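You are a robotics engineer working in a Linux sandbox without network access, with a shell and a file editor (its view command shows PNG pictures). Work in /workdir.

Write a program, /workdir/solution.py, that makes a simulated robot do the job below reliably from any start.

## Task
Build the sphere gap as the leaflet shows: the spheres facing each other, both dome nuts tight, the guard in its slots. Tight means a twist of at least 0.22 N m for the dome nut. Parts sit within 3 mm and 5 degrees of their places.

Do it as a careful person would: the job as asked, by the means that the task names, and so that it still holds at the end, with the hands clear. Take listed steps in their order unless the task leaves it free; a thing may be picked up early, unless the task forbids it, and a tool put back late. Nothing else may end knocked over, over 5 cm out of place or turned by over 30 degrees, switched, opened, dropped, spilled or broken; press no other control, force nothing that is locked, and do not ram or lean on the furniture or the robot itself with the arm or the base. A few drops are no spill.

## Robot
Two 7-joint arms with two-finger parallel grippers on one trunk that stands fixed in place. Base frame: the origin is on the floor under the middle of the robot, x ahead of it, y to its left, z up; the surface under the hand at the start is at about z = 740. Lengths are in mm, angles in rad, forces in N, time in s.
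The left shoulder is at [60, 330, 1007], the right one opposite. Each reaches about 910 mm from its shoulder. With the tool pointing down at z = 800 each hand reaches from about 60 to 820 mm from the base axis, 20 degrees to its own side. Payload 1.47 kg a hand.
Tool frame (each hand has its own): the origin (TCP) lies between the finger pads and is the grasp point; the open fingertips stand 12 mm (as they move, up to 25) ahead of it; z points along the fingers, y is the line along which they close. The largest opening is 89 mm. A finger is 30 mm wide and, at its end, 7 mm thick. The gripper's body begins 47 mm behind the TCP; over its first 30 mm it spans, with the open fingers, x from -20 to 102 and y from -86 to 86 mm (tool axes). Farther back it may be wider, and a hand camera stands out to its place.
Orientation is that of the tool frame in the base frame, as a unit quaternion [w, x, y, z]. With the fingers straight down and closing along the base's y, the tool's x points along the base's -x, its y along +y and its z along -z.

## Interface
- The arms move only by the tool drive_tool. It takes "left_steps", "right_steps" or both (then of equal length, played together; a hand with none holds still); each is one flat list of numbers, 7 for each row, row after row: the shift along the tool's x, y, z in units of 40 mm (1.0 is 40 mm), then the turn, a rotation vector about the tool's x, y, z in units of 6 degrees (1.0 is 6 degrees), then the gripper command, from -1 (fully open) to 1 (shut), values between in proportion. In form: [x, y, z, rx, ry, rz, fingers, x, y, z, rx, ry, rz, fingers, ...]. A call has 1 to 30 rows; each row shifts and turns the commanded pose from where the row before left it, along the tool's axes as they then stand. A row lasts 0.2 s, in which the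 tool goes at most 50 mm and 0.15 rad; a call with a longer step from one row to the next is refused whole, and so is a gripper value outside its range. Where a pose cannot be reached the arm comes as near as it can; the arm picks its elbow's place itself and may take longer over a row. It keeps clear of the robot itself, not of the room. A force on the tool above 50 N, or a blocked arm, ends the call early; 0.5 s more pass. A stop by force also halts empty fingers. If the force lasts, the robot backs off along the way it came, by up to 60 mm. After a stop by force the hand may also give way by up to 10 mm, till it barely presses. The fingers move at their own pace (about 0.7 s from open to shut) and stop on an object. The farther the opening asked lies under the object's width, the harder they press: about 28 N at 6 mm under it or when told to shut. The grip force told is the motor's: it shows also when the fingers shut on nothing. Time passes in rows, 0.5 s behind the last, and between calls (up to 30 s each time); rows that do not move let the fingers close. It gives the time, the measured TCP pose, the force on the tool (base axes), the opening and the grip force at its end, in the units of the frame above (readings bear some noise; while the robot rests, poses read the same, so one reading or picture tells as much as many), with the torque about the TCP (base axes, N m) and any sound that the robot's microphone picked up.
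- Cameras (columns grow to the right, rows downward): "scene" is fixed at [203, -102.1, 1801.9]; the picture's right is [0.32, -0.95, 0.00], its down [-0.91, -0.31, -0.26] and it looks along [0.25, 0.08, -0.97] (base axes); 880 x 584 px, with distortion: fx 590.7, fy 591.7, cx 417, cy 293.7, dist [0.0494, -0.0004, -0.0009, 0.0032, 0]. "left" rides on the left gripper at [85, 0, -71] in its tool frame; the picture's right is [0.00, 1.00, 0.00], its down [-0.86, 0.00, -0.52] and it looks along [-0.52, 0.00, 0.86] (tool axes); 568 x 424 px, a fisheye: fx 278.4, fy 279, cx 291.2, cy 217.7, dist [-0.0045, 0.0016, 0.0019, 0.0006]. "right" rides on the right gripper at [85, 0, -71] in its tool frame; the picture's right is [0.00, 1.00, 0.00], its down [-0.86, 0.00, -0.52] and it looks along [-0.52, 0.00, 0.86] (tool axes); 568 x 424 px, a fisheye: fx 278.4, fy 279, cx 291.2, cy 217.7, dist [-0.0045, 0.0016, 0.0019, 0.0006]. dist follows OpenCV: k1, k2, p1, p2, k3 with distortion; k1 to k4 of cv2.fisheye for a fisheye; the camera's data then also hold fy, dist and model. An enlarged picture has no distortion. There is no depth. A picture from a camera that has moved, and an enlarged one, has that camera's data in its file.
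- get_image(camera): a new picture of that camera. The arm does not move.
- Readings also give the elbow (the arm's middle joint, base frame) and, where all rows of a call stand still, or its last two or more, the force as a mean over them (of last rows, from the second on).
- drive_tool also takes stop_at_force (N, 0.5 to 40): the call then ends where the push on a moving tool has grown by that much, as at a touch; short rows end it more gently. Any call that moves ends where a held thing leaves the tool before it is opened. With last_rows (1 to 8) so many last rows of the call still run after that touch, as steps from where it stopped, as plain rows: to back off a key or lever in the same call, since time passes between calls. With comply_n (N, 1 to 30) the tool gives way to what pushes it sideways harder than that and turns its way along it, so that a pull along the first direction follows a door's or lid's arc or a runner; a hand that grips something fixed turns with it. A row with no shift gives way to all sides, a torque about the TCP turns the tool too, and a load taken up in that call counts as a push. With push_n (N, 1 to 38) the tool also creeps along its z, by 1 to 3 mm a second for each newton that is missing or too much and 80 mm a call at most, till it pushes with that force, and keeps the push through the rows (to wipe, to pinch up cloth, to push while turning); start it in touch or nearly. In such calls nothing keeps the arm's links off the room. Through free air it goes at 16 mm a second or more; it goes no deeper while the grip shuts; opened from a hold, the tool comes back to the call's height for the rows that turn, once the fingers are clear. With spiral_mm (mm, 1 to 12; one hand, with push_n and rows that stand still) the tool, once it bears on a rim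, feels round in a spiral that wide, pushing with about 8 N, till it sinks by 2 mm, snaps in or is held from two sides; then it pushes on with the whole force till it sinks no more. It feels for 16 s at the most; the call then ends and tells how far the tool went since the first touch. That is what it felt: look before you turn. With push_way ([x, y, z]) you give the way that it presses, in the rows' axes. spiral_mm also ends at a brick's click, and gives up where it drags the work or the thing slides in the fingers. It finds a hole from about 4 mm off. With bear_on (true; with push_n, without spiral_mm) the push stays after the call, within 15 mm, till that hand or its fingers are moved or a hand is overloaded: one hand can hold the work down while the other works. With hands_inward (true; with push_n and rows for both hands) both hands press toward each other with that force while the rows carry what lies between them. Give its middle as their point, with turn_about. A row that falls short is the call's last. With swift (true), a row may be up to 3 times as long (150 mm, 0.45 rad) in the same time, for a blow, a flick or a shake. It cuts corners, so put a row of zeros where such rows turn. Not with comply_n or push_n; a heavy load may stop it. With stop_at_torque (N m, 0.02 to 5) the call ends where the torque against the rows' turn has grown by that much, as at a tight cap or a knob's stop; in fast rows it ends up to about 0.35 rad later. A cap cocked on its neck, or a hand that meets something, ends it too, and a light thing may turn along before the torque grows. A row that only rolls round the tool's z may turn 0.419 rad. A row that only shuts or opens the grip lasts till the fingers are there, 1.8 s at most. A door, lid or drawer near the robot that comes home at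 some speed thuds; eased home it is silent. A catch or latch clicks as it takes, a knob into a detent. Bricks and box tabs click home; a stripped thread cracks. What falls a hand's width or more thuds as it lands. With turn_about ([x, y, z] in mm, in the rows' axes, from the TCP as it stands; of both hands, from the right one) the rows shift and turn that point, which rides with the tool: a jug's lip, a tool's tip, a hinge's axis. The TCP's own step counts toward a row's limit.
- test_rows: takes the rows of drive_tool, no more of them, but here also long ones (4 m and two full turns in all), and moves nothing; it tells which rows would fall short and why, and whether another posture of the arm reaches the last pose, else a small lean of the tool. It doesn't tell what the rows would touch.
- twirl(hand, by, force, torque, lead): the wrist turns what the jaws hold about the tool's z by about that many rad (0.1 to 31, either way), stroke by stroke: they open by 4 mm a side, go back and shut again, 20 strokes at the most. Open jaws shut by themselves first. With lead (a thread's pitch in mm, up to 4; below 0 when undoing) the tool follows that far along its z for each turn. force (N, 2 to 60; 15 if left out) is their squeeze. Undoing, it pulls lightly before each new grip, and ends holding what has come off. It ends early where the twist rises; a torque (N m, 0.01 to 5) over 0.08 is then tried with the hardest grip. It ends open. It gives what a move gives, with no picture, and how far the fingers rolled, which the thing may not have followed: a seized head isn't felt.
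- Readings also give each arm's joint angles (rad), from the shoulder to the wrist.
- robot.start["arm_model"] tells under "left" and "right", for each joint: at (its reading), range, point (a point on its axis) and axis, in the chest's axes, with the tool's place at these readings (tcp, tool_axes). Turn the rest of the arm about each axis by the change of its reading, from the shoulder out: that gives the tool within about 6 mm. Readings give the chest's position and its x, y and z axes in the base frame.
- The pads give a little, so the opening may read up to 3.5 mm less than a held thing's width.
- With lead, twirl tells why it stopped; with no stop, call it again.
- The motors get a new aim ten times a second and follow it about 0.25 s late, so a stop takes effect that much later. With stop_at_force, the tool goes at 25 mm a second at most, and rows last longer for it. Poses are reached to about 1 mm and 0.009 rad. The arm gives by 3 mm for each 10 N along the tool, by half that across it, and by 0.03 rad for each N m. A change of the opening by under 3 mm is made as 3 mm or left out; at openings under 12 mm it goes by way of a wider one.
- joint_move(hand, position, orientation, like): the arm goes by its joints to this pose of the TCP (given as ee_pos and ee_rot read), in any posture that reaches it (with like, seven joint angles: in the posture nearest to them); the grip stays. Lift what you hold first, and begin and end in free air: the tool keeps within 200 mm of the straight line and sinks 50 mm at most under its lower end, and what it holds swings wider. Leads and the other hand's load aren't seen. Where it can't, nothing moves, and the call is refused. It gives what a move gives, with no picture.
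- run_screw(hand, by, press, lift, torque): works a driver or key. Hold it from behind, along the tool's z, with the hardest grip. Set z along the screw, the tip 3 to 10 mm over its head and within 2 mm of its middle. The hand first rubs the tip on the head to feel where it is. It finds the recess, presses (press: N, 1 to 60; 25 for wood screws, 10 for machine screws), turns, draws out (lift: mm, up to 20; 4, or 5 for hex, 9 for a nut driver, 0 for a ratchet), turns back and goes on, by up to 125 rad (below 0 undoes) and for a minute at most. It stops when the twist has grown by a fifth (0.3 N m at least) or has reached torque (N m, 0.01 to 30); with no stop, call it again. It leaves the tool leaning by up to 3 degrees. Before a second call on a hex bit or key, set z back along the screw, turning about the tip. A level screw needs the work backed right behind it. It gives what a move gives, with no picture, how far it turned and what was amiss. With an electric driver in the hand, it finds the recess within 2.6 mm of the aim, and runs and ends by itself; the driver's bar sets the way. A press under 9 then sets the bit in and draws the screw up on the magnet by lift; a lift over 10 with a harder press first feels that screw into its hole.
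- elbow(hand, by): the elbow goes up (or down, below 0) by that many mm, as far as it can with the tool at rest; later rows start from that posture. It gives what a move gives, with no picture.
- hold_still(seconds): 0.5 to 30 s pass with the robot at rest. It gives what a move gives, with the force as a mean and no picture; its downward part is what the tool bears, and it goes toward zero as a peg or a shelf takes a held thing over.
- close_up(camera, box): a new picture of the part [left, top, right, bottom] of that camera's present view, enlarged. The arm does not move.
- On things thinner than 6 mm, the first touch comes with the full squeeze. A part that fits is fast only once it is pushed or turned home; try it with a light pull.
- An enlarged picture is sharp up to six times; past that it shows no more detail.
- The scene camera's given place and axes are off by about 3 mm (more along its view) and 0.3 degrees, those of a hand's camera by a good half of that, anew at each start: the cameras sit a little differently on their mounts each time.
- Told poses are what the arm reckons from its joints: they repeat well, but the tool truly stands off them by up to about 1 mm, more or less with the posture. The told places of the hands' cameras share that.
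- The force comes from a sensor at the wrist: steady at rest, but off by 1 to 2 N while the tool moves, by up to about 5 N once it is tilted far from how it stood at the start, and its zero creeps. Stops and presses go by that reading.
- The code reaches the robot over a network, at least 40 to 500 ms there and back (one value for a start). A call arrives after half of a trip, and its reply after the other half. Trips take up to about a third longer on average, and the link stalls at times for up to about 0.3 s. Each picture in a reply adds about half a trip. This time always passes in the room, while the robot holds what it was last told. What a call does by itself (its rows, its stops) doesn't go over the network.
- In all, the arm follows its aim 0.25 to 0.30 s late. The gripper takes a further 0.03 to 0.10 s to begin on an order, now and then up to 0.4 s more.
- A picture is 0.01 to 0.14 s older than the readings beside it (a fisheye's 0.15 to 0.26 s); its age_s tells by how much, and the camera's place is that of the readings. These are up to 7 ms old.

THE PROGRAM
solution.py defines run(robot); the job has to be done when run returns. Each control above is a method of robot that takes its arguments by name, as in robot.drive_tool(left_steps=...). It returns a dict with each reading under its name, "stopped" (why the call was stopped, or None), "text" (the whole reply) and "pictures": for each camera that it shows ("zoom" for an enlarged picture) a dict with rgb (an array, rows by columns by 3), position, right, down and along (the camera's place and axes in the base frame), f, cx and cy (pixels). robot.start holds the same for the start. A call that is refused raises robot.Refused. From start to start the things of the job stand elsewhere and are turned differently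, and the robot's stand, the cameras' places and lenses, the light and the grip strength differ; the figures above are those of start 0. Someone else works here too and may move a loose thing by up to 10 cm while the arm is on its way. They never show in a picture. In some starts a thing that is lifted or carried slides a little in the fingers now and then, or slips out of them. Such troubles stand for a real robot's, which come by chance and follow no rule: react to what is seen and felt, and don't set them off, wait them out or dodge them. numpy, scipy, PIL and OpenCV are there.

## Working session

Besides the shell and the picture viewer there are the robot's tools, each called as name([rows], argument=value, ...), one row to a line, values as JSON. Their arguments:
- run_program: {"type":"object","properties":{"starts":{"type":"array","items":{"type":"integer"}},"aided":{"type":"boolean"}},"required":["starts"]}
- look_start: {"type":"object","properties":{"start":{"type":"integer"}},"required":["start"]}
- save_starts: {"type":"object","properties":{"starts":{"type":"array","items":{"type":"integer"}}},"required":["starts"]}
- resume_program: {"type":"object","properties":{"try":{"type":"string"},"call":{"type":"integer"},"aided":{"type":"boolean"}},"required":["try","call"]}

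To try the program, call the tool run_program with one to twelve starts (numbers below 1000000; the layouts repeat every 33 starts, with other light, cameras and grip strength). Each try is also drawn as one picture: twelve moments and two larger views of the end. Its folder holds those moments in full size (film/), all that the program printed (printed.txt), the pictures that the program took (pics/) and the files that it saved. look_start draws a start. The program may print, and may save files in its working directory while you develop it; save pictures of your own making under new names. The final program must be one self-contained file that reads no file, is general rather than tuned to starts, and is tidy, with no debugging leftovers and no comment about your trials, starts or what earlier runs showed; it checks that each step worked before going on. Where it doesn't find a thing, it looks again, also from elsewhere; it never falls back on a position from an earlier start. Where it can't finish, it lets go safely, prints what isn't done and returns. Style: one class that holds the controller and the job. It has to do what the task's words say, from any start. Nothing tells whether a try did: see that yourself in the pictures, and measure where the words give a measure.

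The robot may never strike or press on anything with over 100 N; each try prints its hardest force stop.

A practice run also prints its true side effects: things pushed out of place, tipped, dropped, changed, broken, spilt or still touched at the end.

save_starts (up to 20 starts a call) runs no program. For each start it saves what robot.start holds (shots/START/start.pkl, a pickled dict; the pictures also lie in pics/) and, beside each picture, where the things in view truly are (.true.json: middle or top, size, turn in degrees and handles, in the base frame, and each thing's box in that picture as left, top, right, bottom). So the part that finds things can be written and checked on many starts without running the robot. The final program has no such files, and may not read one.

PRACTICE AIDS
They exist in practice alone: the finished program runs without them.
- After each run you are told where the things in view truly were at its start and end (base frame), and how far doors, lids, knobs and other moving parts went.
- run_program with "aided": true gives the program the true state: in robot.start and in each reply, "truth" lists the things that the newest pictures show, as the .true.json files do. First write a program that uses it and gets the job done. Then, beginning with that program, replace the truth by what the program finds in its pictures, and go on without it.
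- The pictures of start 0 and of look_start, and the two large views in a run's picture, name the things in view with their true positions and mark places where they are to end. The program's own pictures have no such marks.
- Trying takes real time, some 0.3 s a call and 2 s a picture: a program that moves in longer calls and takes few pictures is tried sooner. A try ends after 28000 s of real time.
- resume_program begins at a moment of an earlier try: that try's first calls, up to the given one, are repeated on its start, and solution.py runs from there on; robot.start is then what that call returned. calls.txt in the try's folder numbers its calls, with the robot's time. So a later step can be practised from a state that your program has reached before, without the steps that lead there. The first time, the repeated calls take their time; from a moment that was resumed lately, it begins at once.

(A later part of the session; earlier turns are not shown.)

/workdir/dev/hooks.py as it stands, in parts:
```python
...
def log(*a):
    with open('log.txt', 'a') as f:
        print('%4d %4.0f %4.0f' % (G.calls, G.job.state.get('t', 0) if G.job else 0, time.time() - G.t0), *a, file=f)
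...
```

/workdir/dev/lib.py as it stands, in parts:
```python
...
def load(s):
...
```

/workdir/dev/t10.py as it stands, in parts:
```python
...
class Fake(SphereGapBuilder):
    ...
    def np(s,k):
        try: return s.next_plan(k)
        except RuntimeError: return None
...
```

```bash
cd /workdir/runs && cat > /tmp/slips.py <<'E'
import glob,re
for f in sorted(glob.glob('*/log.txt')):
    L=open(f).read().split('\n'); plan=None
    for i,l in enumerate(L):
        if ' PLAN ' in l: plan=l
        if 'TROUBLE' in l and ('left the tool' in l or 'left the fingers' in l):
            m=re.search(r'PLAN (\w+) (\w+) (\w+)(\[.*?\]) t(\d+) y(-?\d+) -> (\[.*?\]).* w(\d+)',plan)
            kind=m.group(3)
            if kind not in('electrode','nut'): continue
            nxt=next((x for x in L[i:] if ' survey ' in x),'')
            base=re.search(r'base(\[.*?\])',nxt)
            print(f[:12],kind,m.group(1),'w',m.group(8),m.group(4),'y',m.group(6),'->',m.group(7),re.search(r'row \d+|$',l).group(0),'| base',base and base.group(1),'| after',re.findall(kind+r'(\[.*?\] t\d+ y-?\d+)',nxt))
E
python3 /tmp/slips.py | sort -k2,2 -s; python3 -c "import mujoco" ; python3 -c "import pybullet"; sed -n 1,200p ../dev/b_model.py
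```

```text
022_start111 electrode PARK w 10 [294.3 305.2 760.3] y 170 -> [279.9  86.1 756.2] row 7 | base [439.1  90.5 756.6] | after ['[262.4 135.7 756.3] t83 y153']
026_start337 electrode PARK w 24 [443.2 180.6 757.3] y 23 -> [ 387.2 -180.4  756.2] row 1 | base [491.5  39.7 756.6] | after ['[348.4  55.1 756.7] t86 y-10', '[ 325.4 -174.6  756.6] t85 y-2']
032_start337 electrode seat w 24 [331.8   0.9 756.7] y -100 -> [491.5 115.6 867.8] row 4 | base [491.6  39.9 756.6] | after ['[417.3 -80.2 756.7] t86 y129']
032_start337 electrode PARK w 10 [417.3 -80.2 756.7] y 129 -> [332.2 -44.  756.2] row 6 | base [491.6  39.9 756.6] | after ['[378.8 -77.2 757.1] t85 y114']
035_start349 electrode PARK w 10 [374.   36.4 763.5] y -169 -> [ 280.4 -225.8  756.2] row 9 | base [439.6 -61.3 756.6] | after ['[395.7  91.7 758.5] t85 y-170', '[353.3 114.9 757.3] t85 y177']
037_start359 electrode PARK w 10 [303.3 -31.  757.1] y 98 -> [280.9  46.  756.2] row 2 | base [440.   -9.8 756.6] | after ['[300.4 -31.8 756.9] t85 y97']
037_start359 electrode seat w 24 [278.1  49.5 756.7] y 100 -> [440.  -85.3 867.5] row 4 | base [440.   -9.8 756.6] | after ['[326.2 -32.5 757.7] t85 y106']
039_start400 electrode seat w 24 [376.   24.4 762.5] y -164 -> [489.8  15.  867.6] row 5 | base [490.3  90.3 756.6] | after ['[383.1  28.7 762.7] t94 y-164', '[626.1  40.7 757.1] t85 y78']
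047_start359 electrode seat w 24 [280.1  50.6 757.1] y 99 -> [440.  -85.5 867.4] row 4 | base [440.1  -9.8 756.6] | after ['[279.9  48.9 757.9] t84 y99']
048_start416 electrode seat w 24 [315.7 180.6 762.4] y 76 -> [439.6 115.2 867.4] row 6 | base [439.9  40.3 756.6] | after ['[281.   -0.8 757. ] t85 y-81']
048_start430 electrode seat w 24 [395.7 162.2 759.5] y -106 -> [541.1  14.8 867.1] row 6 | base [540.7 -60.4 756.6] | after ['[ 381.  -279.5  757. ] t85 y-79']
018_start120 nut PARK w 33 [490.  116.1 882. ] y 171 -> [329.3  80.3 740. ] row 6 | base [489.5  41.  756.6] | after ['[490.  -34.8 882.2] t0 y40']
020_start108 nut seat w 33 [ 449.2 -209.7  751.9] y 145 -> [438.3 115.2 876.8] row 11 | base [438.2  40.2 756.6] | after ['[ 464.7 -238.3  751.9] t0 y145']
020_start108 nut seat w 33 [ 459.  -221.7  751.9] y 145 -> [438.3 115.2 876.8] row 5 | base [438.2  40.2 756.6] | after ['[ 460.6 -231.3  751.9] t0 y-175']
026_start337 nut PARK w 33 [ 547.7 -201.5  750.7] y -78 -> [ 520.  -200.3  761.2] row 18 | base [491.5  39.7 756.6] | after ['[ 557.8 -187.5  751.9] t0 y-120']
035_start350 nut seat w 33 [ 270.5 -222.5  751.9] y 130 -> [439.2 113.9 876.5] row 8 | base [439.5  39.1 756.6] | after ['[ 266.1 -224.8  762.3] t0 y145']
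035_start350 nut PARK w 33 [ 301.4 -160.2  757.2] y 141 -> [ 300.4 -146.6  752.5] row 15 | base [439.5  39.1 756.6] | after ['[ 299.2 -114.5  761. ] t0 y170']
035_start350 nut PARK w 33 [281.3 -98.9 756.4] y -61 -> [276.5 -75.6 752.5] row 13 | base [439.5  39.1 756.6] | after ['[244.  -16.  760.4] t0 y100']
037_start370 nut PARK w 33 [572.4  67.  751.9] y -5 -> [ 549.6 -140.4  740. ] row 9 | base [489.9  39.8 756.6] | after ['[322.  -75.9 751.9] t0 y125', '[ 598.8 -106.   758.6] t0 y50']
037_start370 nut seat w 33 [ 391.3 -172.8  751.9] y 81 -> [490.3 115.1 876. ] row 4 | base [489.9  39.8 756.6] | after ['[ 386.6 -179.1  751.9] t0 y-100']
037_start378 nut PARK w 33 [517.5 -64.3 751.9] y 5 -> [ 498.1 -289.6  740. ] row 3 | base [ 438.  -109.6  756.6] | after ['[520.6 -77.7 751.9] t0 y-40', '[ 278.  -318.1  751.9] t0 y175']
037_start378 nut seat w 33 [ 278.4 -318.3  751.9] y 125 -> [438.5 -34.5 875.9] row 7 | base [ 438.  -109.6  756.6] | after ['[ 279.2 -192.   761.6] t0 y100']
037_start378 nut PARK w 33 [ 280.9 -185.9  754.7] y -43 -> [ 273.5 -165.8  752.5] row 1 | base [ 438.  -109.6  756.6] | after ['[ 303.  -214.3  751.9] t0 y-105']
047_start370 nut PARK w 33 [571.8  67.1 751.9] y -15 -> [ 549.9 -140.3  740. ] row 6 | base [490.1  39.7 756.6] | after ['[574.3  49.7 751.9] t0 y-60', '[322.5 -75.5 751.9] t0 y125']
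047_start370 nut PARK w 33 [574.3  49.7 751.9] y -60 -> [ 549.9 -140.3  740. ] row 8 | base [490.1  39.7 756.6] | after ['[582.  -73.9 761.4] t0 y-120', '[322.2 -75.9 751.9] t0 y120']
047_start416 nut seat w 33 [ 288.  -141.7  751.9] y -145 -> [440.  -34.2 876.7] row 8 | base [439.9  40.3 756.6] | after ['[ 270.5 -223.3  751.9] t0 y150']


# ---------------------------------------------------------------- shapes

SIDES = unit(np.array([side for side in np.mgrid[-2:3, -2:3, -2:3].reshape(3, -1).T
                       if np.abs(side).max() == 2], np.float32))


def block(paint, x, y, z, role="solid"):
    """A box between the given limits. Roles: solid, clear (see-through), mark (only its rim
    shows) and bulk (takes room, shows no edge)."""
    limits = np.array([(-side, side) if np.isscalar(side) else side for side in (x, y, z)], float)
    return Record(paint=paint, role=role, middle=limits.mean(1), half=np.ptp(limits, axis=1) / 2,
                  round=np.zeros(3, bool))


def drum(paint, radius, z, x=0.0, y=0.0, role="solid"):
    piece = block(paint, (x - radius, x + radius), (y - radius, y + radius), z, role)
    piece.round[:2] = True
    return piece


def ball(paint, radius, z):
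    piece = drum(paint, radius, z)
    piece.round[:] = True
    return piece


def packed(pieces):
    return Record(**{key: np.array([getattr(piece, key) for piece in pieces]).reshape(-1, 3)
                     for key in ("middle", "half", "round")})


def distance(solids, points):
    """How far points lie outside a set of solids."""
    nearest = np.full(len(points), np.inf, np.float32)
    points = np.ascontiguousarray(points.T, np.float32)
    for middle, half, curved in zip(np.float32(solids.middle), np.float32(solids.half), solids.round):
        offsets = np.abs(points - middle[:, None])
        beyond = offsets - half[:, None]
        if curved[0]:
            beyond[curved] = -1e3
            beyond[0] = (np.sqrt(((offsets / half[:, None])[curved] ** 2).sum(0)) - 1) * half[0]
        nearest = np.minimum(nearest, np.sqrt((np.maximum(beyond, 0) ** 2).sum(0)) + np.minimum(beyond.max(0), 0))
    return nearest


def hidden(solids, points, eye, grow=-0.4):
    """Which points the solids hide from the eye."""
    half = np.maximum(solids.half + grow, 0.05)
    start = (points[:, None] - solids.middle) / half
    way = (eye - points)[:, None] / half + 1e-9
    ends = np.stack([(-1 - start) / way, (1 - start) / way])
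    near, far = ends.min(0).max(-1), ends.max(0).min(-1)
    a = (way * way * solids.round).sum(-1) + 1e-12
    b = (start * way * solids.round).sum(-1) / a
    root = b * b - ((start * start * solids.round).sum(-1) - 1) / a
    span = np.sqrt(np.maximum(root, 0))
    return ((np.maximum(near, np.maximum(-b - span, 0)) < np.minimum(far, np.minimum(span - b, 1)))
            & (root > 0)).any(1)


def subdivided(line, scale, spacing):
    steps = np.ceil(length(np.diff(line, axis=0) * scale) / spacing).astype(int)
    return np.concatenate([np.linspace(a, b, n, endpoint=False)
                           for a, b, n in zip(line, line[1:], steps)] + [line[-1:]])


def facets(piece, spacing):
    """A piece's surface as small facets (place, normal, area) and the edges between them
    (place, direction, the normals at both sides, length)."""
    if piece.round[0]:
        angles = np.linspace(0, 2 * np.pi, 4 * int(4 + piece.half[0] / 2) + 1)
        ring = np.c_[np.cos(angles), np.sin(angles)]
    else:
        corners = np.array([(1, 1), (-1, 1), (-1, -1), (1, -1), (1, 1)], float)
        ring = subdivided(corners, piece.half[:2], spacing)
    if piece.round[2]:
        angles = np.linspace(0.01, np.pi - 0.01, 29)
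        side = np.c_[np.sin(angles), -np.cos(angles)]
    else:
        corners = np.array([(0.01, -1), (1, -1), (1, 1), (0.01, 1)])
        side = subdivided(corners, (piece.half[:2].max(), piece.half[2]), spacing)
    grid = np.dstack([side[:, None, :1] * ring, np.tile(side[:, 1:], len(ring))])
    grid = grid * piece.half + piece.middle
    normals = np.cross(grid[:-1, 1:] - grid[1:, :-1], grid[1:, 1:] - grid[:-1, :-1])
    middles = (grid[:-1, :-1] + grid[1:, 1:] + grid[:-1, 1:] + grid[1:, :-1]) / 4
    faces = np.dstack([middles, unit(normals), length(normals) / 2]).reshape(-1, 7)
    normals = unit(normals)
    edges = np.concatenate([
        np.dstack([(a + b) / 2, unit(b - a), one, other, length(b - a)]).reshape(-1, 13)
        for a, b, one, other in (
            (grid[1:-1, :-1], grid[1:-1, 1:], normals[:-1], normals[1:]),
            (grid[:-1, :-1], grid[1:, :-1], np.roll(normals, 1, axis=1), normals))])
    return faces, edges[(edges[:, 6:9] * edges[:, 9:12]).sum(1) < 0.9999]


def seen_edges(model, eye):
    """The edges of a thing that face an eye in its frame, with the directions across them."""
    rays = unit(eye - model.edges)
    facing = np.einsum("nsk,nk->ns", model.sides, rays) > 0
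    rim = facing[:, 0] != facing[:, 1]
    index = np.flatnonzero(rim | (model.sharp & facing[:, 0]))
    index = index[~hidden(model.opaque, model.edges[index] + UP * 2.5 * model.through[index, None], eye)]
    outward, rays, sharp = model.sides[index].sum(1), rays[index], model.sharp[index]
    across = np.cross(np.where(sharp[:, None], model.along[index], np.cross(outward, rays)), rays)
    return Record(places=model.edges[index], rim=rim[index], index=index,
                  weights=model.weights[index] * np.where(sharp, length(across), 0.8),
                  across=unit(across) * np.where((across * outward).sum(1) < 0, -1, 1)[:, None])


def probes(model, faces, edges, spacing):
    """Places where each paint should show and, just outside the outline, where it should not,
    with the weight that each has from each side; and a sample of the edges seen from each side."""
    chance, paints = np.random.default_rng(0), np.unique(faces[:, 7])
    inner, outer = (np.concatenate([
        chance.choice(rows[rows[:, column] == paint], count // len(paints))
        for paint in paints]) for rows, column, count in ((faces, 7, 300), (edges, 13, 180)))
    halo = outer[:, :3] + 2 * spacing * unit(outer[:, 6:9] + outer[:, 9:12])
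    weights, rims = [], []
    for side in SIDES:
        seen = ~hidden(model.opaque, inner[:, :3] + 0.5 * inner[:, 3:6], 1e4 * side)
        clear = ~hidden(model.solids, halo - 1e3 * side, 1e4 * side, spacing / 2)
        weights.append(np.r_[seen * np.maximum(inner[:, 3:6] @ side, 0), -0.4 * clear])
        line = seen_edges(model, 1e4 * side)
        of_paint = edges[line.index, 13].astype(int)
        running = np.cumsum(line.weights / np.bincount(of_paint, line.weights)[of_paint] ** 0.7)
        chosen = np.searchsorted(running, running[-1] * np.arange(0.5, 80) / 80)
        rims.append(np.r_[line.places[chosen], (line.places + line.across)[chosen]])
    return Record(places=np.r_[inner[:, :3], halo].astype(np.float32), weights=np.float32(weights),
                  paints=np.r_[inner[:, 7], outer[:, 13]].astype(int), rims=np.float32(rims))


def shape(pieces, spacing=2.5):
    """A rigid thing: its solids, samples of its surface, its edges and probes of its looks."""
    solids = packed([piece for piece in pieces if piece.role != "mark"])
    opaque = packed([piece for piece in pieces if piece.role in ("solid", "bulk")])
    faces, edges = [], []
    for number, piece in enumerate(pieces):
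        skin, rims = facets(piece, spacing)
        paint = list(PAINTS).index(piece.paint)
        if piece.role == "mark":
            rims = rims[rims[:, 2] > piece.middle[2] + piece.half[2] - 1e-6]
            rims[:, 6:12] = np.r_[UP, UP]
        else:
            skin = skin[distance(solids, skin[:, :3] + 0.3 * skin[:, 3:6]) > 0]
            faces.append(np.c_[skin, np.full((len(skin), 2), (paint, number))])
            rims = rims[distance(solids, rims[:, :3] + 0.2 * (rims[:, 6:9] + rims[:, 9:12])) > 0.05]
        rims[:, 12] *= 0.5 if piece.role == "clear" else 1
        if piece.role != "bulk":
            edges.append(np.c_[rims, np.full((len(rims), 2), (paint, piece.role == "mark"))])
    faces, edges = np.concatenate(faces), np.concatenate(edges)
    cells = np.round(np.c_[faces[:, :3] / (1.4 * spacing), 0.6 * faces[:, 3:6]])
    faces = faces[np.unique(cells, axis=0, return_index=True)[1]]
    sharp = ((edges[:, 6:9] * edges[:, 9:12]).sum(1) < 0.5) | (edges[:, 14] > 0)
    low, high = faces[:, :3].min(0), faces[:, :3].max(0)
    model = Record(solids=solids, opaque=opaque, middle=(low + high) / 2, half=(high - low) / 2,
                   skin=faces[:, :3], paints=faces[:, 7].astype(int), parts=faces[:, 8].astype(int),
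                   edges=edges[:, :3], along=edges[:, 3:6], sides=edges[:, 6:12].reshape(-1, 2, 3),
                   weights=edges[:, 12], sharp=sharp, through=edges[:, 14] > 0)
    model.probes = probes(model, faces, edges, spacing)
    cloud = np.r_[model.edges[sharp], model.skin]
    model.cloud = cloud[np.unique(np.round(cloud / (1.7 * spacing)), axis=0, return_index=True)[1]]
    return model


# ---------------------------------------------------------------- the kit, in mm

# Beside the table's grey: lightness and its spread, the two tints, their spread along and across.
PAINTS = {
    "table": (0.0, 0.25, 0.0, 0.0, 0.025, 0.025),
    "brass": (0.0, 0.5, 0.33, 0.8, 0.3, 0.06),
    "yellow": (0.4, 0.25, 0.19, 0.33, 0.2, 0.04),
    "copper": (0.1, 0.45, 0.56, 0.41, 0.17, 0.04),
    "wood": (0.1, 0.3, 0.41, 0.47, 0.09, 0.025),
    "plate": (-0.35, 0.25, 0.45, 0.18, 0.13, 0.025),
    "glaze": (-0.2, 0.4, 0.3, 0.08, 0.16, 0.03),
    "steel": (0.35, 0.45, 0.06, 0.04, 0.05, 0.025),
    "black": (-0.55, 0.3, 0.06, 0.03, 0.04, 0.025),
    "paper": (0.35, 0.35, 0.1, 0.11, 0.03, 0.02),
    "glass": (0.45, 0.22, -0.04, 0.015, 0.05, 0.03),
}
SOCKET_X, SOCKET_TOP, SLOT_Y, SLOT_TOP = 75.0, 33.2, 32.0, 23.0

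SHAPES = {
    "base": shape(
        [block("plate", 120, 54, (0, 14))]
        + [piece for side in (1, -1) for piece in (
            drum("steel", 20, (14, SOCKET_TOP), side * SOCKET_X),
            block("black", side * SOCKET_X + np.array([-8.25, 8.25]), 8.25, (20, SOCKET_TOP), "mark"),
            block("steel", 45, side * SLOT_Y + np.array([-6.8, 6.8]), (14, SLOT_TOP)),
            drum("steel", 5.5, (14, 15.3), side * 109.5, 44),
            drum("steel", 5.5, (14, 15.3), side * 109.5, -44))]),
    "post": shape(
        [block("steel", 8, 8, (0, 18)), drum("steel", 18, (18, 27)),
         drum("glaze", 13, (27, 92.6), role="bulk"), block("brass", 26, 12, (92.6, 104.3)),
         drum("brass", 10, (104.3, 124), role="bulk")]
        + [drum("glaze", 18.8, (29.2 + 13 * shed, 30.4 + 13 * shed)) for shed in range(5)], 2),
    "electrode": shape(
        [drum("black", 11.8, (-60.8, -29)), drum("steel", 4.8, (-29, 27)),Traceback (most recent call last):
  File "<string>", line 1, in <module>
    import pybullet
ModuleNotFoundError: No module named 'pybullet'
```

```bash
cd /workdir && cat > solution.py <<'E'
import numpy as np
from scipy.spatial.transform import Rotation
def run(robot):
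    s = robot.start
    w,x,y,z = s['left_ee_rot']; R = Rotation.from_quat([x,y,z,w]).as_matrix()
    step = R.T @ np.array([0,0,14.5]) / 40
    r = robot.drive_tool(left_steps=[*step,0,0,0,1]*10)
    print(r['t'], r['stopped'], s['left_ee_pos'], r['left_ee_pos'], r['left_gripper_width'])
    def show(r):
        print(r['t'], [(np.round(t['centre']).tolist(), round(t['yaw'])) for t in r.get('truth') or () if 'sphere' in t['name']])
    show(r)
    for i in range(14):
        show(robot.get_image(camera='left' if i % 2 else 'scene'))
E
```

```text
(no output)
```

resume_program(try="048_start430", call=131, aided=true)

```text
start 430: the program crashed; ended at 230 s after 2 calls; force stops 0; side effects: gap sphere0 on the floor; picture: runs/049_start430/film.png
truly, at the start (base frame, mm): electrode post middle [611.0, 215.0, 812.0], turned -5.0 degrees; sphere electrode middle [394.0, 162.0, 761.0], turned -107.0 degrees; electrode post middle [434.0, -67.0, 802.0], turned 113.0 degrees; sphere electrode middle [638.0, -2.0, 757.0], turned 96.0 degrees; spark guard middle [542.0, -310.0, 824.0], turned 7.0 degrees; dome nut middle [635.0, -325.0, 752.0], turned 76.0 degrees; dome nut middle [423.0, -158.0, 752.0], turned -85.0 degrees; electrode holder middle [506.0, 164.0, 760.0], turned -92.0 degrees; leaflet middle [752.0, -62.0, 873.0], turned -86.0 degrees; varistor middle [440.0, -450.0, 751.0], turned -90.0 degrees; arrester housing middle [560.0, -470.0, 791.0], turned -90.0 degrees
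truly, at the end (base frame, mm): electrode post middle [540.0, 14.0, 818.0], turned -90.0 degrees; sphere electrode middle [192.0, 409.0, 23.0], turned -179.0 degrees; electrode post middle [540.0, -135.0, 818.0], turned 90.0 degrees; sphere electrode middle [380.0, -279.0, 757.0], turned -80.0 degrees; spark guard middle [542.0, -310.0, 824.0], turned 7.0 degrees; dome nut middle [635.0, -325.0, 752.0], turned 76.0 degrees; dome nut middle [423.0, -158.0, 752.0], turned -85.0 degrees; electrode holder middle [506.0, 164.0, 760.0], turned -91.0 degrees; varistor middle [440.0, -450.0, 751.0], turned -90.0 degrees; arrester housing middle [560.0, -470.0, 791.0], turned -90.0 degrees; varistor middle [440.0, -520.0, 751.0], turned -90.0 degrees; varistor middle [440.0, -590.0, 751.0], turned -90.0 degrees; varistor middle [560.0, -570.0, 751.0], turned -90.0 degrees; leaflet middle [752.0, -62.0, 873.0], turned -86.0 degrees
229.2 stopped in row 6 (left hand): the held thing left the tool; the commanded pose is now the measured one [405.8, 215.0, 783.8] [406.3, 214.4, 868.0] 0.0
229.2 [([267.0, 276.0, 379.0], 10), ([380.0, -279.0, 757.0], -80)]
Traceback (most recent call last):
  File "solution.py", line 13, in run
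    show(robot.get_image(camera='left' if i % 2 else 'scene'))
    ~~~~^^^^^^^^^^^^^^^^^^^^^^^^^^^^^^^^^^^^^^^^^^^^^^^^^^^^^^
  File "solution.py", line 10, in show
    print(r['t'], [(np.round(t['centre']).tolist(), round(t['yaw'])) for t in r.get('truth') or () if 'sphere' in t['name']])
          ~^^^^^
KeyError: 't'
```

View /workdir/runs/049_start430/film.png

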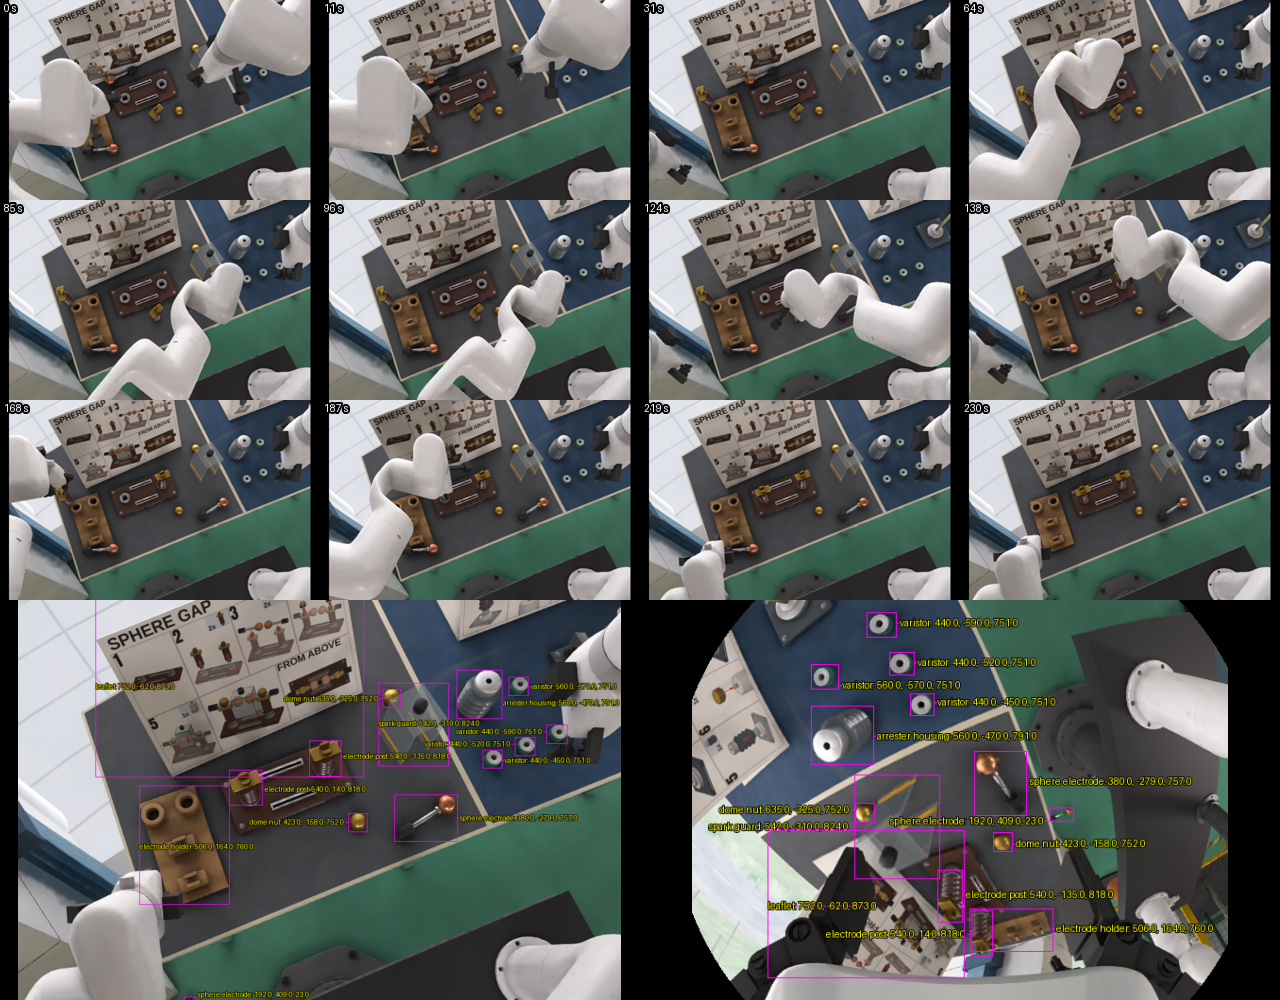

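```bash
cd /workdir && ls runs/049_start430/film runs/049_start430/pics; python3 -c "import mujoco; print(mujoco.__version__)"; sed -n 200,270p dev/b_model.py; cat dev/t42.py; sed -n 1,80p dev/lib.py
```

```text
runs/049_start430/film:
00_0s.png
01_11s.png
02_31s.png
03_64s.png
04_85s.png
05_96s.png
06_124s.png
07_138s.png
08_168s.png
09_187s.png
10_219s.png
11_230s.png

runs/049_start430/pics:
159_scene.json
159_scene.png
3.10.0
        [drum("black", 11.8, (-60.8, -29)), drum("steel", 4.8, (-29, 27)),
         drum("steel", 7, (27, 32)), ball("copper", 19.85, (30.1, 69.8))], 2),
    "nut": shape([drum("brass", 16.7, (0.4, 13)), ball("brass", 16, (3.6, 23.8)),
                  drum("brass", 12.7, (0, 1))], 2),
    "guard": shape(
        [block("glass", 40, 34, (141.6, 145.2), "clear"), drum("black", 10.7, (145.5, 167.6))]
        + [piece for side in (1, -1) for piece in (
            block("glass", 40, side * SLOT_Y + np.array([-2, 2]), (0, 141.6), "clear"),
            block("yellow", 40.2, side * SLOT_Y + np.array([-2.2, 2.2]), (20.9, 28)))], 3),
    "holder": shape(
        [block("wood", 55, 105, (0, 10))]
        + [piece for x in (32, -32) for piece in (
            drum("wood", 21, (10, 32), x, 70), drum("black", 11.5, (20, 32), x, 70, "mark"))]
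        + [piece for y in (-74.5, -4.5) for piece in (
            block("wood", 26, (y - 12.5, y + 12.5), (10, 32)),
            block("wood", 12.5, (y - 12.5, y - 6.5), (32, 40)),
            block("wood", 12.5, (y + 6.5, y + 12.5), (32, 40)))], 3),
    "leaflet": shape([block("paper", 210, (0, 3), (0, 304))], 6),
    "next bench": shape([block("table", (-640, -372), (-300, 22), (0, 110)),
                         block("table", (-640, -372), (22, 220), (0, 26))], 12),
    "open fingers": shape(
        [piece for side in (1, -1) for piece in (
            block("black", 14.6, side * 48.5 + np.array([-4.0, 4.0]), (-25, 11.1)),
            block("black", 15, side * 48.5 + np.array([-4.5, 4.5]), (-26, -16), "bulk"))], 1.5),
}
exec(open('t10.py').read().split('for s in SS:')[0])
for s in SS:
    g=Fake(pickle.load(open(f'cache/found{s}.pkl','rb'))); out=f'{s} '; t0=time.time()
    for n in range(12):
        k=g.still_to_do()
        if k is None: break
        p=g.np(k)
        if p is None: out+=f'NO PLAN {k}'; break
        out+=('' if p.seating else '*')+f'{p.part.kind[0]}{p.hand[0].upper()}{p.cost:.0f}'
        if p.seating and k in('nut','guard'):
            L=carrying(g.arms[p.hand],p.legs[-1].joints,p.part,p.grip,p.option,p.scene); S=L[0].path[0]
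            out+='[%d lift%.0f dist%.0f'%(len(L),L[0].end[2,3]-S[2,3],length((L[-1].end-S)[:2,3]))+(' door%.0f'%length((L[1].end-L[-1].end)[:2,3]) if len(L)>3 and k=='nut' else '')+('s' if L[1].slow else '')+']'
        out+=' '
        p.part.frame=p.option.frame; p.part.fixed=p.seating; p.part.tight=True
    print(out,'%.0fs'%(time.time()-t0),flush=True)
import glob,pickle,time,os,sys
for _f in sorted(glob.glob('/workdir/dev/[a-z]_*.py')): exec(compile(open(_f).read(),_f,'exec'))
CAMERA_PLACE = np.array([85.0, 0.0, -71.0])
np.set_printoptions(precision=2,suppress=True,linewidth=170)
def load(s):
    V=pickle.load(open(sorted(glob.glob(f'/workdir/runs/*_start{s}/views.pkl'))[-1],'rb'))
    out=[]
    for p in V:
        v=make_view(p,p['tool'],p['opening']); v.tag=p['tag']; v.side=p['hand']; out.append(v)
    T={}
    for p in V:
        for t in p['truth']: T[(t['name'],tuple(t['centre']))]=t
    return out,list(T.values())
def draw(view,things,others=(),scale=1):
    im=cv2.resize(np.ascontiguousarray(view.rgb),None,fx=scale,fy=scale,interpolation=cv2.INTER_CUBIC)
    for m,F in things:
        l=outline(m,F,view,others)
        for p in (pixels(view,l.places)+0.5)*scale-0.5: cv2.circle(im,(int(p[0]*16),int(p[1]*16)),12,(0,255,0),-1,cv2.LINE_AA,4)
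    return im
def sheet(ims,cols=3,f='/workdir/pics/a.png',size=None):
    if size: ims=[cv2.resize(i,None,fx=size/max(i.shape),fy=size/max(i.shape),interpolation=cv2.INTER_AREA) for i in ims]
    H=max(i.shape[0] for i in ims); W=max(i.shape[1] for i in ims)
    S=np.zeros((H*((len(ims)+cols-1)//cols),W*cols,3),np.uint8)
    for k,i in enumerate(ims): S[H*(k//cols):H*(k//cols)+i.shape[0],W*(k%cols):W*(k%cols)+i.shape[1]]=i
    cv2.imwrite(f,S[:,:,::-1])
NAMES={'electrode post':'post','sphere electrode':'electrode','dome nut':'nut','spark guard':'guard','electrode holder':'holder'}
MID={'post':62,'electrode':4.5,'nut':12,'guard':84,'holder':20}
def truth_frames(t):
    k=NAMES[t['name']]; B=pose(t['centre'])@spin('z',t['yaw']); c=pose((0,0,-MID[k]))
    if k=='electrode': return [B@spin('y',90-p)@c for p in (4,-4,0,-12,12,-20,20)]
    if k=='post' and t['tilt']>3: return [B@spin('y',r)@spin('x',s*t['tilt'])@c for s in (1,-1) for r in (0,15,-15)]
    return [B@c]
STARTS=[99,103,104,108,112,113,117,119,121,126,130]
def true_base(T):
    h=[t for t in T if t['name']=='arrester housing'][0]['centre']; return pose((h[0]-20,h[1]+410,740))@spin('z',90)
def prepared(s):
    """wide views, calibrated and painted"""
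    V,T=load(s); W=[v for v in V if v.tag=='wide']; B=true_base(T); out={}
    for h in HANDS:
        mine=[v for v in W if v.side==h]; C,Bh=camera_mount(B,mine,[v for v in V if v.side==h and v.tag=='base']); out[h]=(C,Bh)
        tint=table_tint(mine)
        for v in V:
            if v.side==h: v.camera=v.told@C
        for v in mine:
            read_paints(v,tint); v.open[covered(v,carry(v.tool,HM.skin),HM.parts)]=0
    return V,W,T,out
HM=shape(hand_pieces(89)[:-5],6)
ALL=list(range(99,132)); ALL[ALL.index(122)]=23
def prep(s):
    """like prepared, with the calibration cached"""
    V,T=load(s); W=[v for v in V if v.tag=='wide']; B=true_base(T); f=f'/workdir/dev/cache/{s}.pkl'
    if not os.path.exists(f):
        pickle.dump({h:camera_mount(B,[v for v in W if v.side==h],[v for v in V if v.side==h and v.tag=='base']) for h in HANDS},open(f,'wb'))
    out=pickle.load(open(f,'rb'))
    for h in HANDS:
        for v in V:
            if v.side==h: v.camera=v.told@out[h][0]
    painted(W,B[:3,3])
    return V,W,T,out
def miss(k,F,T):
    """(mm, degrees) off the truth"""
    if k=='base': B=true_base(T); return length(F[:3,3]-B[:3,3]),np.degrees(np.arccos(min(1,abs(F[:3,0]@B[:3,0]))))
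    best=(999,999)
    for t in T:
        if NAMES.get(t['name'],t['name'])!=k: continue
        y=np.radians(t['yaw']); X=np.array([np.cos(y),np.sin(y),0]); ang=lambda c:np.degrees(np.arccos(np.clip(c,-1,1)))
        if k=='leaflet': d=length(carry(F@spin('x',30),np.array([[0,96.5,133]]))[0]-t['centre']); a=ang(F[:3,0]@X)
        else:
            d=length(carry(F,np.array([[0,0,MID[k]]]))[0]-t['centre'])
            if k=='electrode': a=ang(unit(F[:3,2]*(1,1,0))@X)
            elif k=='nut': a=ang(F[2,2])
            elif k=='holder': a=ang(F[:3,0]@X)
            else: a=max(ang(abs(unit(F[:3,0]*(1,1,0))@X)),abs(ang(F[2,2])-t['tilt']))
        if d<best[0]: best=(d,a)
    return best
import json,re
def run_views(run,k):
    """the k-th tour of eight wide views of a run (0 = the first full one), painted"""
    run=sorted(glob.glob(f'/workdir/runs/*{run}*'))[-1]; fs=[f for f in sorted(glob.glob(run+'/pics/*_left.json')+glob.glob(run+'/pics/*_right.json')) if '/000_' not in f][4:][8*k:8*k+8]
    L=open(run+'/log.txt').readline(); B=pose([float(x) for x in re.search(r'base \[(.*?)\]',L)[1].split()])@spin('z',90)
```

```bash
cd /workdir && cat > solution.py <<'E'
import numpy as np
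from scipy.spatial.transform import Rotation
def run(robot):
    s = robot.start
    w,x,y,z = s['left_ee_rot']; R = Rotation.from_quat([x,y,z,w]).as_matrix()
    def show(r):
        print(r.get('t'), r.get('left_ee_pos'), r.get('left_force'), r.get('left_wrist_torque'), r.get('left_gripper_width'), r.get('stopped'),
              [(np.round(t['centre']).tolist(), round(t['yaw']), t.get('tilt')) for t in r.get('truth') or () if 'sphere' in t['name']])
    for i in range(3): show(robot.hold_still(seconds=2))
    step = R.T @ np.array([0,0,5]) / 40
    show(robot.drive_tool(left_steps=[*step,0,0,0,1]*3))
    for i in range(3): show(robot.hold_still(seconds=2))
E
cat start0/pics/000_scene.json | head -50; python3 - <<'E'
import cv2
im=cv2.imread('/workdir/start0/pics/000_scene.png'); cv2.imwrite('/workdir/pics/a.png',cv2.resize(im,None,fx=1.5,fy=1.5))
E
```

```text
{"position": [203.0, -102.1, 1801.9], "right": [0.3208, -0.9472, 0.0], "down": [-0.9143, -0.3096, -0.2611], "along": [0.2473, 0.0837, -0.9653], "f": 590.7, "cx": 417.0, "cy": 293.7, "fy": 591.7, "dist": [0.0494, -0.0004, -0.0009, 0.0032, 0], "model": "radial", "age_s": 0.023}
```

resume_program(try="048_start430", call=131, aided=true)

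```text
start 430: the program ran to its end; ended at 246 s after 7 calls; force stops 0; side effects: gap sphere0 is still touched; picture: runs/050_start430/film.png
truly, at the start (base frame, mm): electrode post middle [611.0, 215.0, 812.0], turned -5.0 degrees; sphere electrode middle [394.0, 162.0, 761.0], turned -107.0 degrees; electrode post middle [434.0, -67.0, 802.0], turned 113.0 degrees; sphere electrode middle [638.0, -2.0, 757.0], turned 96.0 degrees; spark guard middle [542.0, -310.0, 824.0], turned 7.0 degrees; dome nut middle [635.0, -325.0, 752.0], turned 76.0 degrees; dome nut middle [423.0, -158.0, 752.0], turned -85.0 degrees; electrode holder middle [506.0, 164.0, 760.0], turned -92.0 degrees; leaflet middle [752.0, -62.0, 873.0], turned -86.0 degrees; varistor middle [440.0, -450.0, 751.0], turned -90.0 degrees; arrester housing middle [560.0, -470.0, 791.0], turned -90.0 degrees
truly, at the end (base frame, mm): electrode post middle [540.0, 14.0, 818.0], turned -90.0 degrees; sphere electrode middle [395.0, 161.0, 776.0], turned -107.0 degrees; electrode post middle [540.0, -135.0, 818.0], turned 90.0 degrees; sphere electrode middle [380.0, -279.0, 757.0], turned -80.0 degrees; spark guard middle [542.0, -310.0, 824.0], turned 7.0 degrees; dome nut middle [635.0, -325.0, 752.0], turned 76.0 degrees; dome nut middle [423.0, -158.0, 752.0], turned -85.0 degrees; electrode holder middle [506.0, 164.0, 760.0], turned -91.0 degrees; varistor middle [440.0, -450.0, 751.0], turned -90.0 degrees; arrester housing middle [560.0, -470.0, 791.0], turned -90.0 degrees; varistor middle [440.0, -520.0, 751.0], turned -90.0 degrees; varistor middle [440.0, -590.0, 751.0], turned -90.0 degrees; varistor middle [560.0, -570.0, 751.0], turned -90.0 degrees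; leaflet middle [752.0, -62.0, 873.0], turned -86.0 degrees
230.0 [405.8, 215.0, 783.8] [-0.7, 0.1, 0.2] [0.04, -0.11, -0.01] 23.5 None [([395.0, 162.0, 761.0], -107, 2), ([380.0, -279.0, 757.0], -80, 131)]
232.9 [405.8, 215.0, 783.8] [-0.4, -0.1, 0.1] [0.08, -0.08, 0.0] 23.5 None [([395.0, 162.0, 761.0], -107, 2), ([380.0, -279.0, 757.0], -80, 131)]
235.7 [405.8, 215.0, 783.8] [-0.6, -0.1, 0.7] [0.08, -0.09, 0.0] 23.5 None [([395.0, 162.0, 761.0], -107, 2), ([380.0, -279.0, 757.0], -80, 131)]
237.2 [405.4, 214.2, 798.3] [-1.1, 0.0, -1.0] [0.06, -0.18, 0.0] 23.5 None [([395.0, 161.0, 776.0], -107, 2), ([380.0, -279.0, 757.0], -80, 131)]
240.0 [405.6, 214.2, 798.3] [-0.8, 0.0, -0.8] [0.05, -0.13, -0.01] 23.5 None [([395.0, 161.0, 776.0], -107, 2), ([380.0, -279.0, 757.0], -80, 131)]
242.8 [405.6, 214.2, 798.3] [-0.8, 0.1, -0.9] [0.05, -0.15, -0.01] 23.5 None [([395.0, 161.0, 776.0], -107, 2), ([380.0, -279.0, 757.0], -80, 131)]
245.7 [405.6, 214.2, 798.3] [-0.8, 0.2, -1.1] [0.03, -0.14, -0.01] 23.5 None [([395.0, 161.0, 776.0], -107, 2), ([380.0, -279.0, 757.0], -80, 131)]
```

View /workdir/pics/a.png

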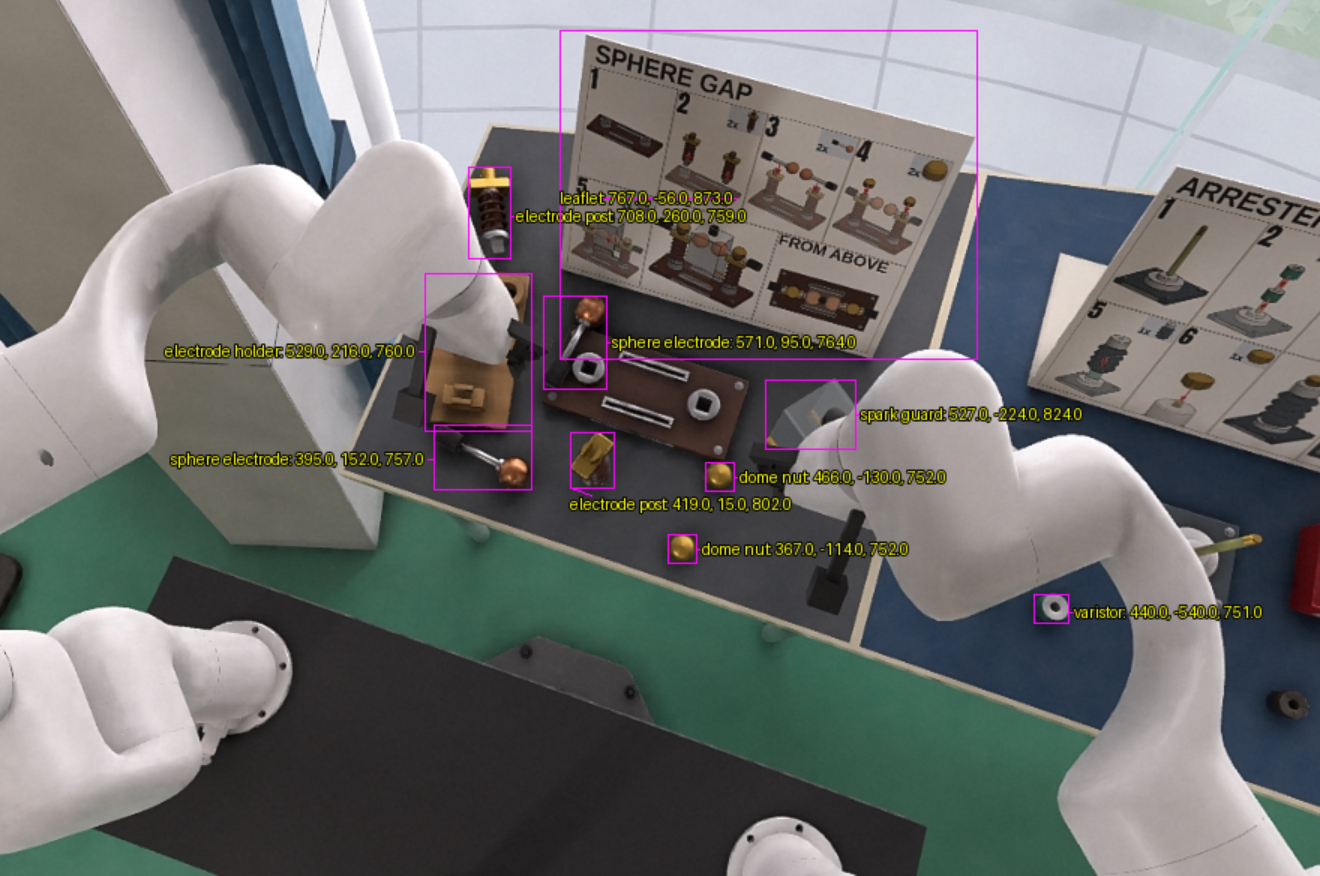

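```bash
cd /workdir && python3 - <<'E'
import json,numpy as np,cv2
c=json.load(open('start0/pics/000_scene.json'))
K=np.array([[c['f'],0,c['cx']],[0,c['fy'],c['cy']],[0,0,1]])
for p in [(341,472),(490,124),(858,646),(983,173),(1290,800)]:
    u=cv2.undistortPoints(np.array([[p]],float)/1.5,K,np.array(c['dist']))[0,0]
    d=u[0]*np.array(c['right'])+u[1]*np.array(c['down'])+np.array(c['along']); P=np.array(c['position']); print(p,(P+d*(740-P[2])/d[2]).round())
E
cat dev/t10.py; ls dev/cache | head -80 | tr '\n' ' '
```

```text
(341, 472) [325. 308. 740.]
(490, 124) [838. 309. 740.]
(858, 646) [ 328. -344.  740.]
(983, 173) [ 975. -342.  740.]
(1290, 800) [ 323. -819.  740.]
from lib import *
exec(open('/workdir/dev/xarm.py').read())
args=sys.argv[1:]
SS=ALL[int(args[0][1])::2] if args[0][0]=='p' else [int(a) for a in args]
class Fake(SphereGapBuilder):
    def __init__(s,found):
        st={'chest position':[0,0,1007],'chest axes':np.eye(3),'arm_model':ARM_MODEL,'left_gripper_width':89,'right_gripper_width':89}
        super().__init__(Record(start=st)); s.q={h:s.arms[h].zero for h in HANDS}
        s.T={h:s.arms[h].chest@s.arms[h].tool for h in HANDS}
        s.things=[thing(k,F@spin('z',180*(k=='base' and F[1,0]<0)),k not in STEPS) for k,F in found]; s.base=s.things[0]
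        for t in s.things: settle(t)
        for st in SURVEY+((-150,340,294),):
            for h in HANDS:
                G=resting_pose(h,s.base.frame[:3,3],s.arms[h],*st); l=leg(s.arms[h],s.q[h],s.T[h],G)
                if l is None: print('survey leg fails',h,st); continue
                s.q[h],s.T[h]=l.joints,G
        for h in HANDS:
            q=follow(s.arms[h],np.array(REST_POSTURE),s.T[h][None])[0]
            if np.abs(s.q[h]-REST_POSTURE).max()>0.4: s.q[h]=q
    def np(s,k):
        try: return s.next_plan(k)
        except RuntimeError: return None
    def in_reach(s,h,l): return True
    def tool(s,h): return s.T[h]
    def joints(s,h): return s.q[h]
for s in SS:
    g=Fake(pickle.load(open(f'cache/found{s}.pkl','rb'))); out=f'{s} '; t0=time.time()
    for n in range(12):
        k=g.still_to_do()
        if k is None: break
        p=g.np(k)
        if p is None: out+=f'NO PLAN {k}'; break
        t1=tilt_of(-(p.part.frame@p.grip.tool)[:3,2]); t2=tilt_of(-(p.option.frame@p.grip.tool)[:3,2])
        out+=('' if p.seating else '*')+f'{p.part.kind[0]}{p.hand[0].upper()}{p.cost:.0f}'+(f'({t1:.0f}/{t2:.0f})' if max(t1,t2)>13 else '')+(f'w{p.grip.width:.0f}' if p.grip.width!=GRIPS[p.part.kind][0][1] else '')+('!' if g.care<1 else '')+' '
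        p.part.frame=p.option.frame; p.part.fixed=p.seating; p.part.tight=True
    print(out,'%.0fs'%(time.time()-t0),flush=True)
100.pkl 101.pkl 102.pkl 103.pkl 104.pkl 105.pkl 106.pkl 107.pkl 108.pkl 109.pkl 110.pkl 111.pkl 112.pkl 113.pkl 114.pkl 115.pkl 116.pkl 117.pkl 118.pkl 119.pkl 120.pkl 121.pkl 123.pkl 124.pkl 125.pkl 126.pkl 127.pkl 128.pkl 129.pkl 130.pkl 131.pkl 23.pkl 99.pkl fail_electrode6.pkl fail_guard100.pkl fail_guard102.pkl fail_guard103.pkl fail_guard104.pkl fail_guard105.pkl fail_guard106.pkl fail_guard107.pkl fail_guard108.pkl fail_guard110.pkl fail_guard111.pkl fail_guard20.pkl fail_guard30.pkl fail_guard48.pkl fail_nut200.pkl fail_nut201.pkl fail_nut202.pkl fail_nut203.pkl fail_nut204.pkl fail_nut205.pkl fail_nut206.pkl fail_nut207.pkl fail_nut208.pkl fail_nut209.pkl fail_nut210.pkl fail_nut211.pkl fail_post1.pkl fail_post13.pkl fail_post18.pkl found100.pkl found101.pkl found102.pkl found103.pkl found104.pkl found105.pkl found106.pkl found107.pkl found108.pkl found109.pkl found110.pkl found111.pkl found112.pkl found113.pkl found114.pkl found115.pkl found116.pkl found117.pkl 
```

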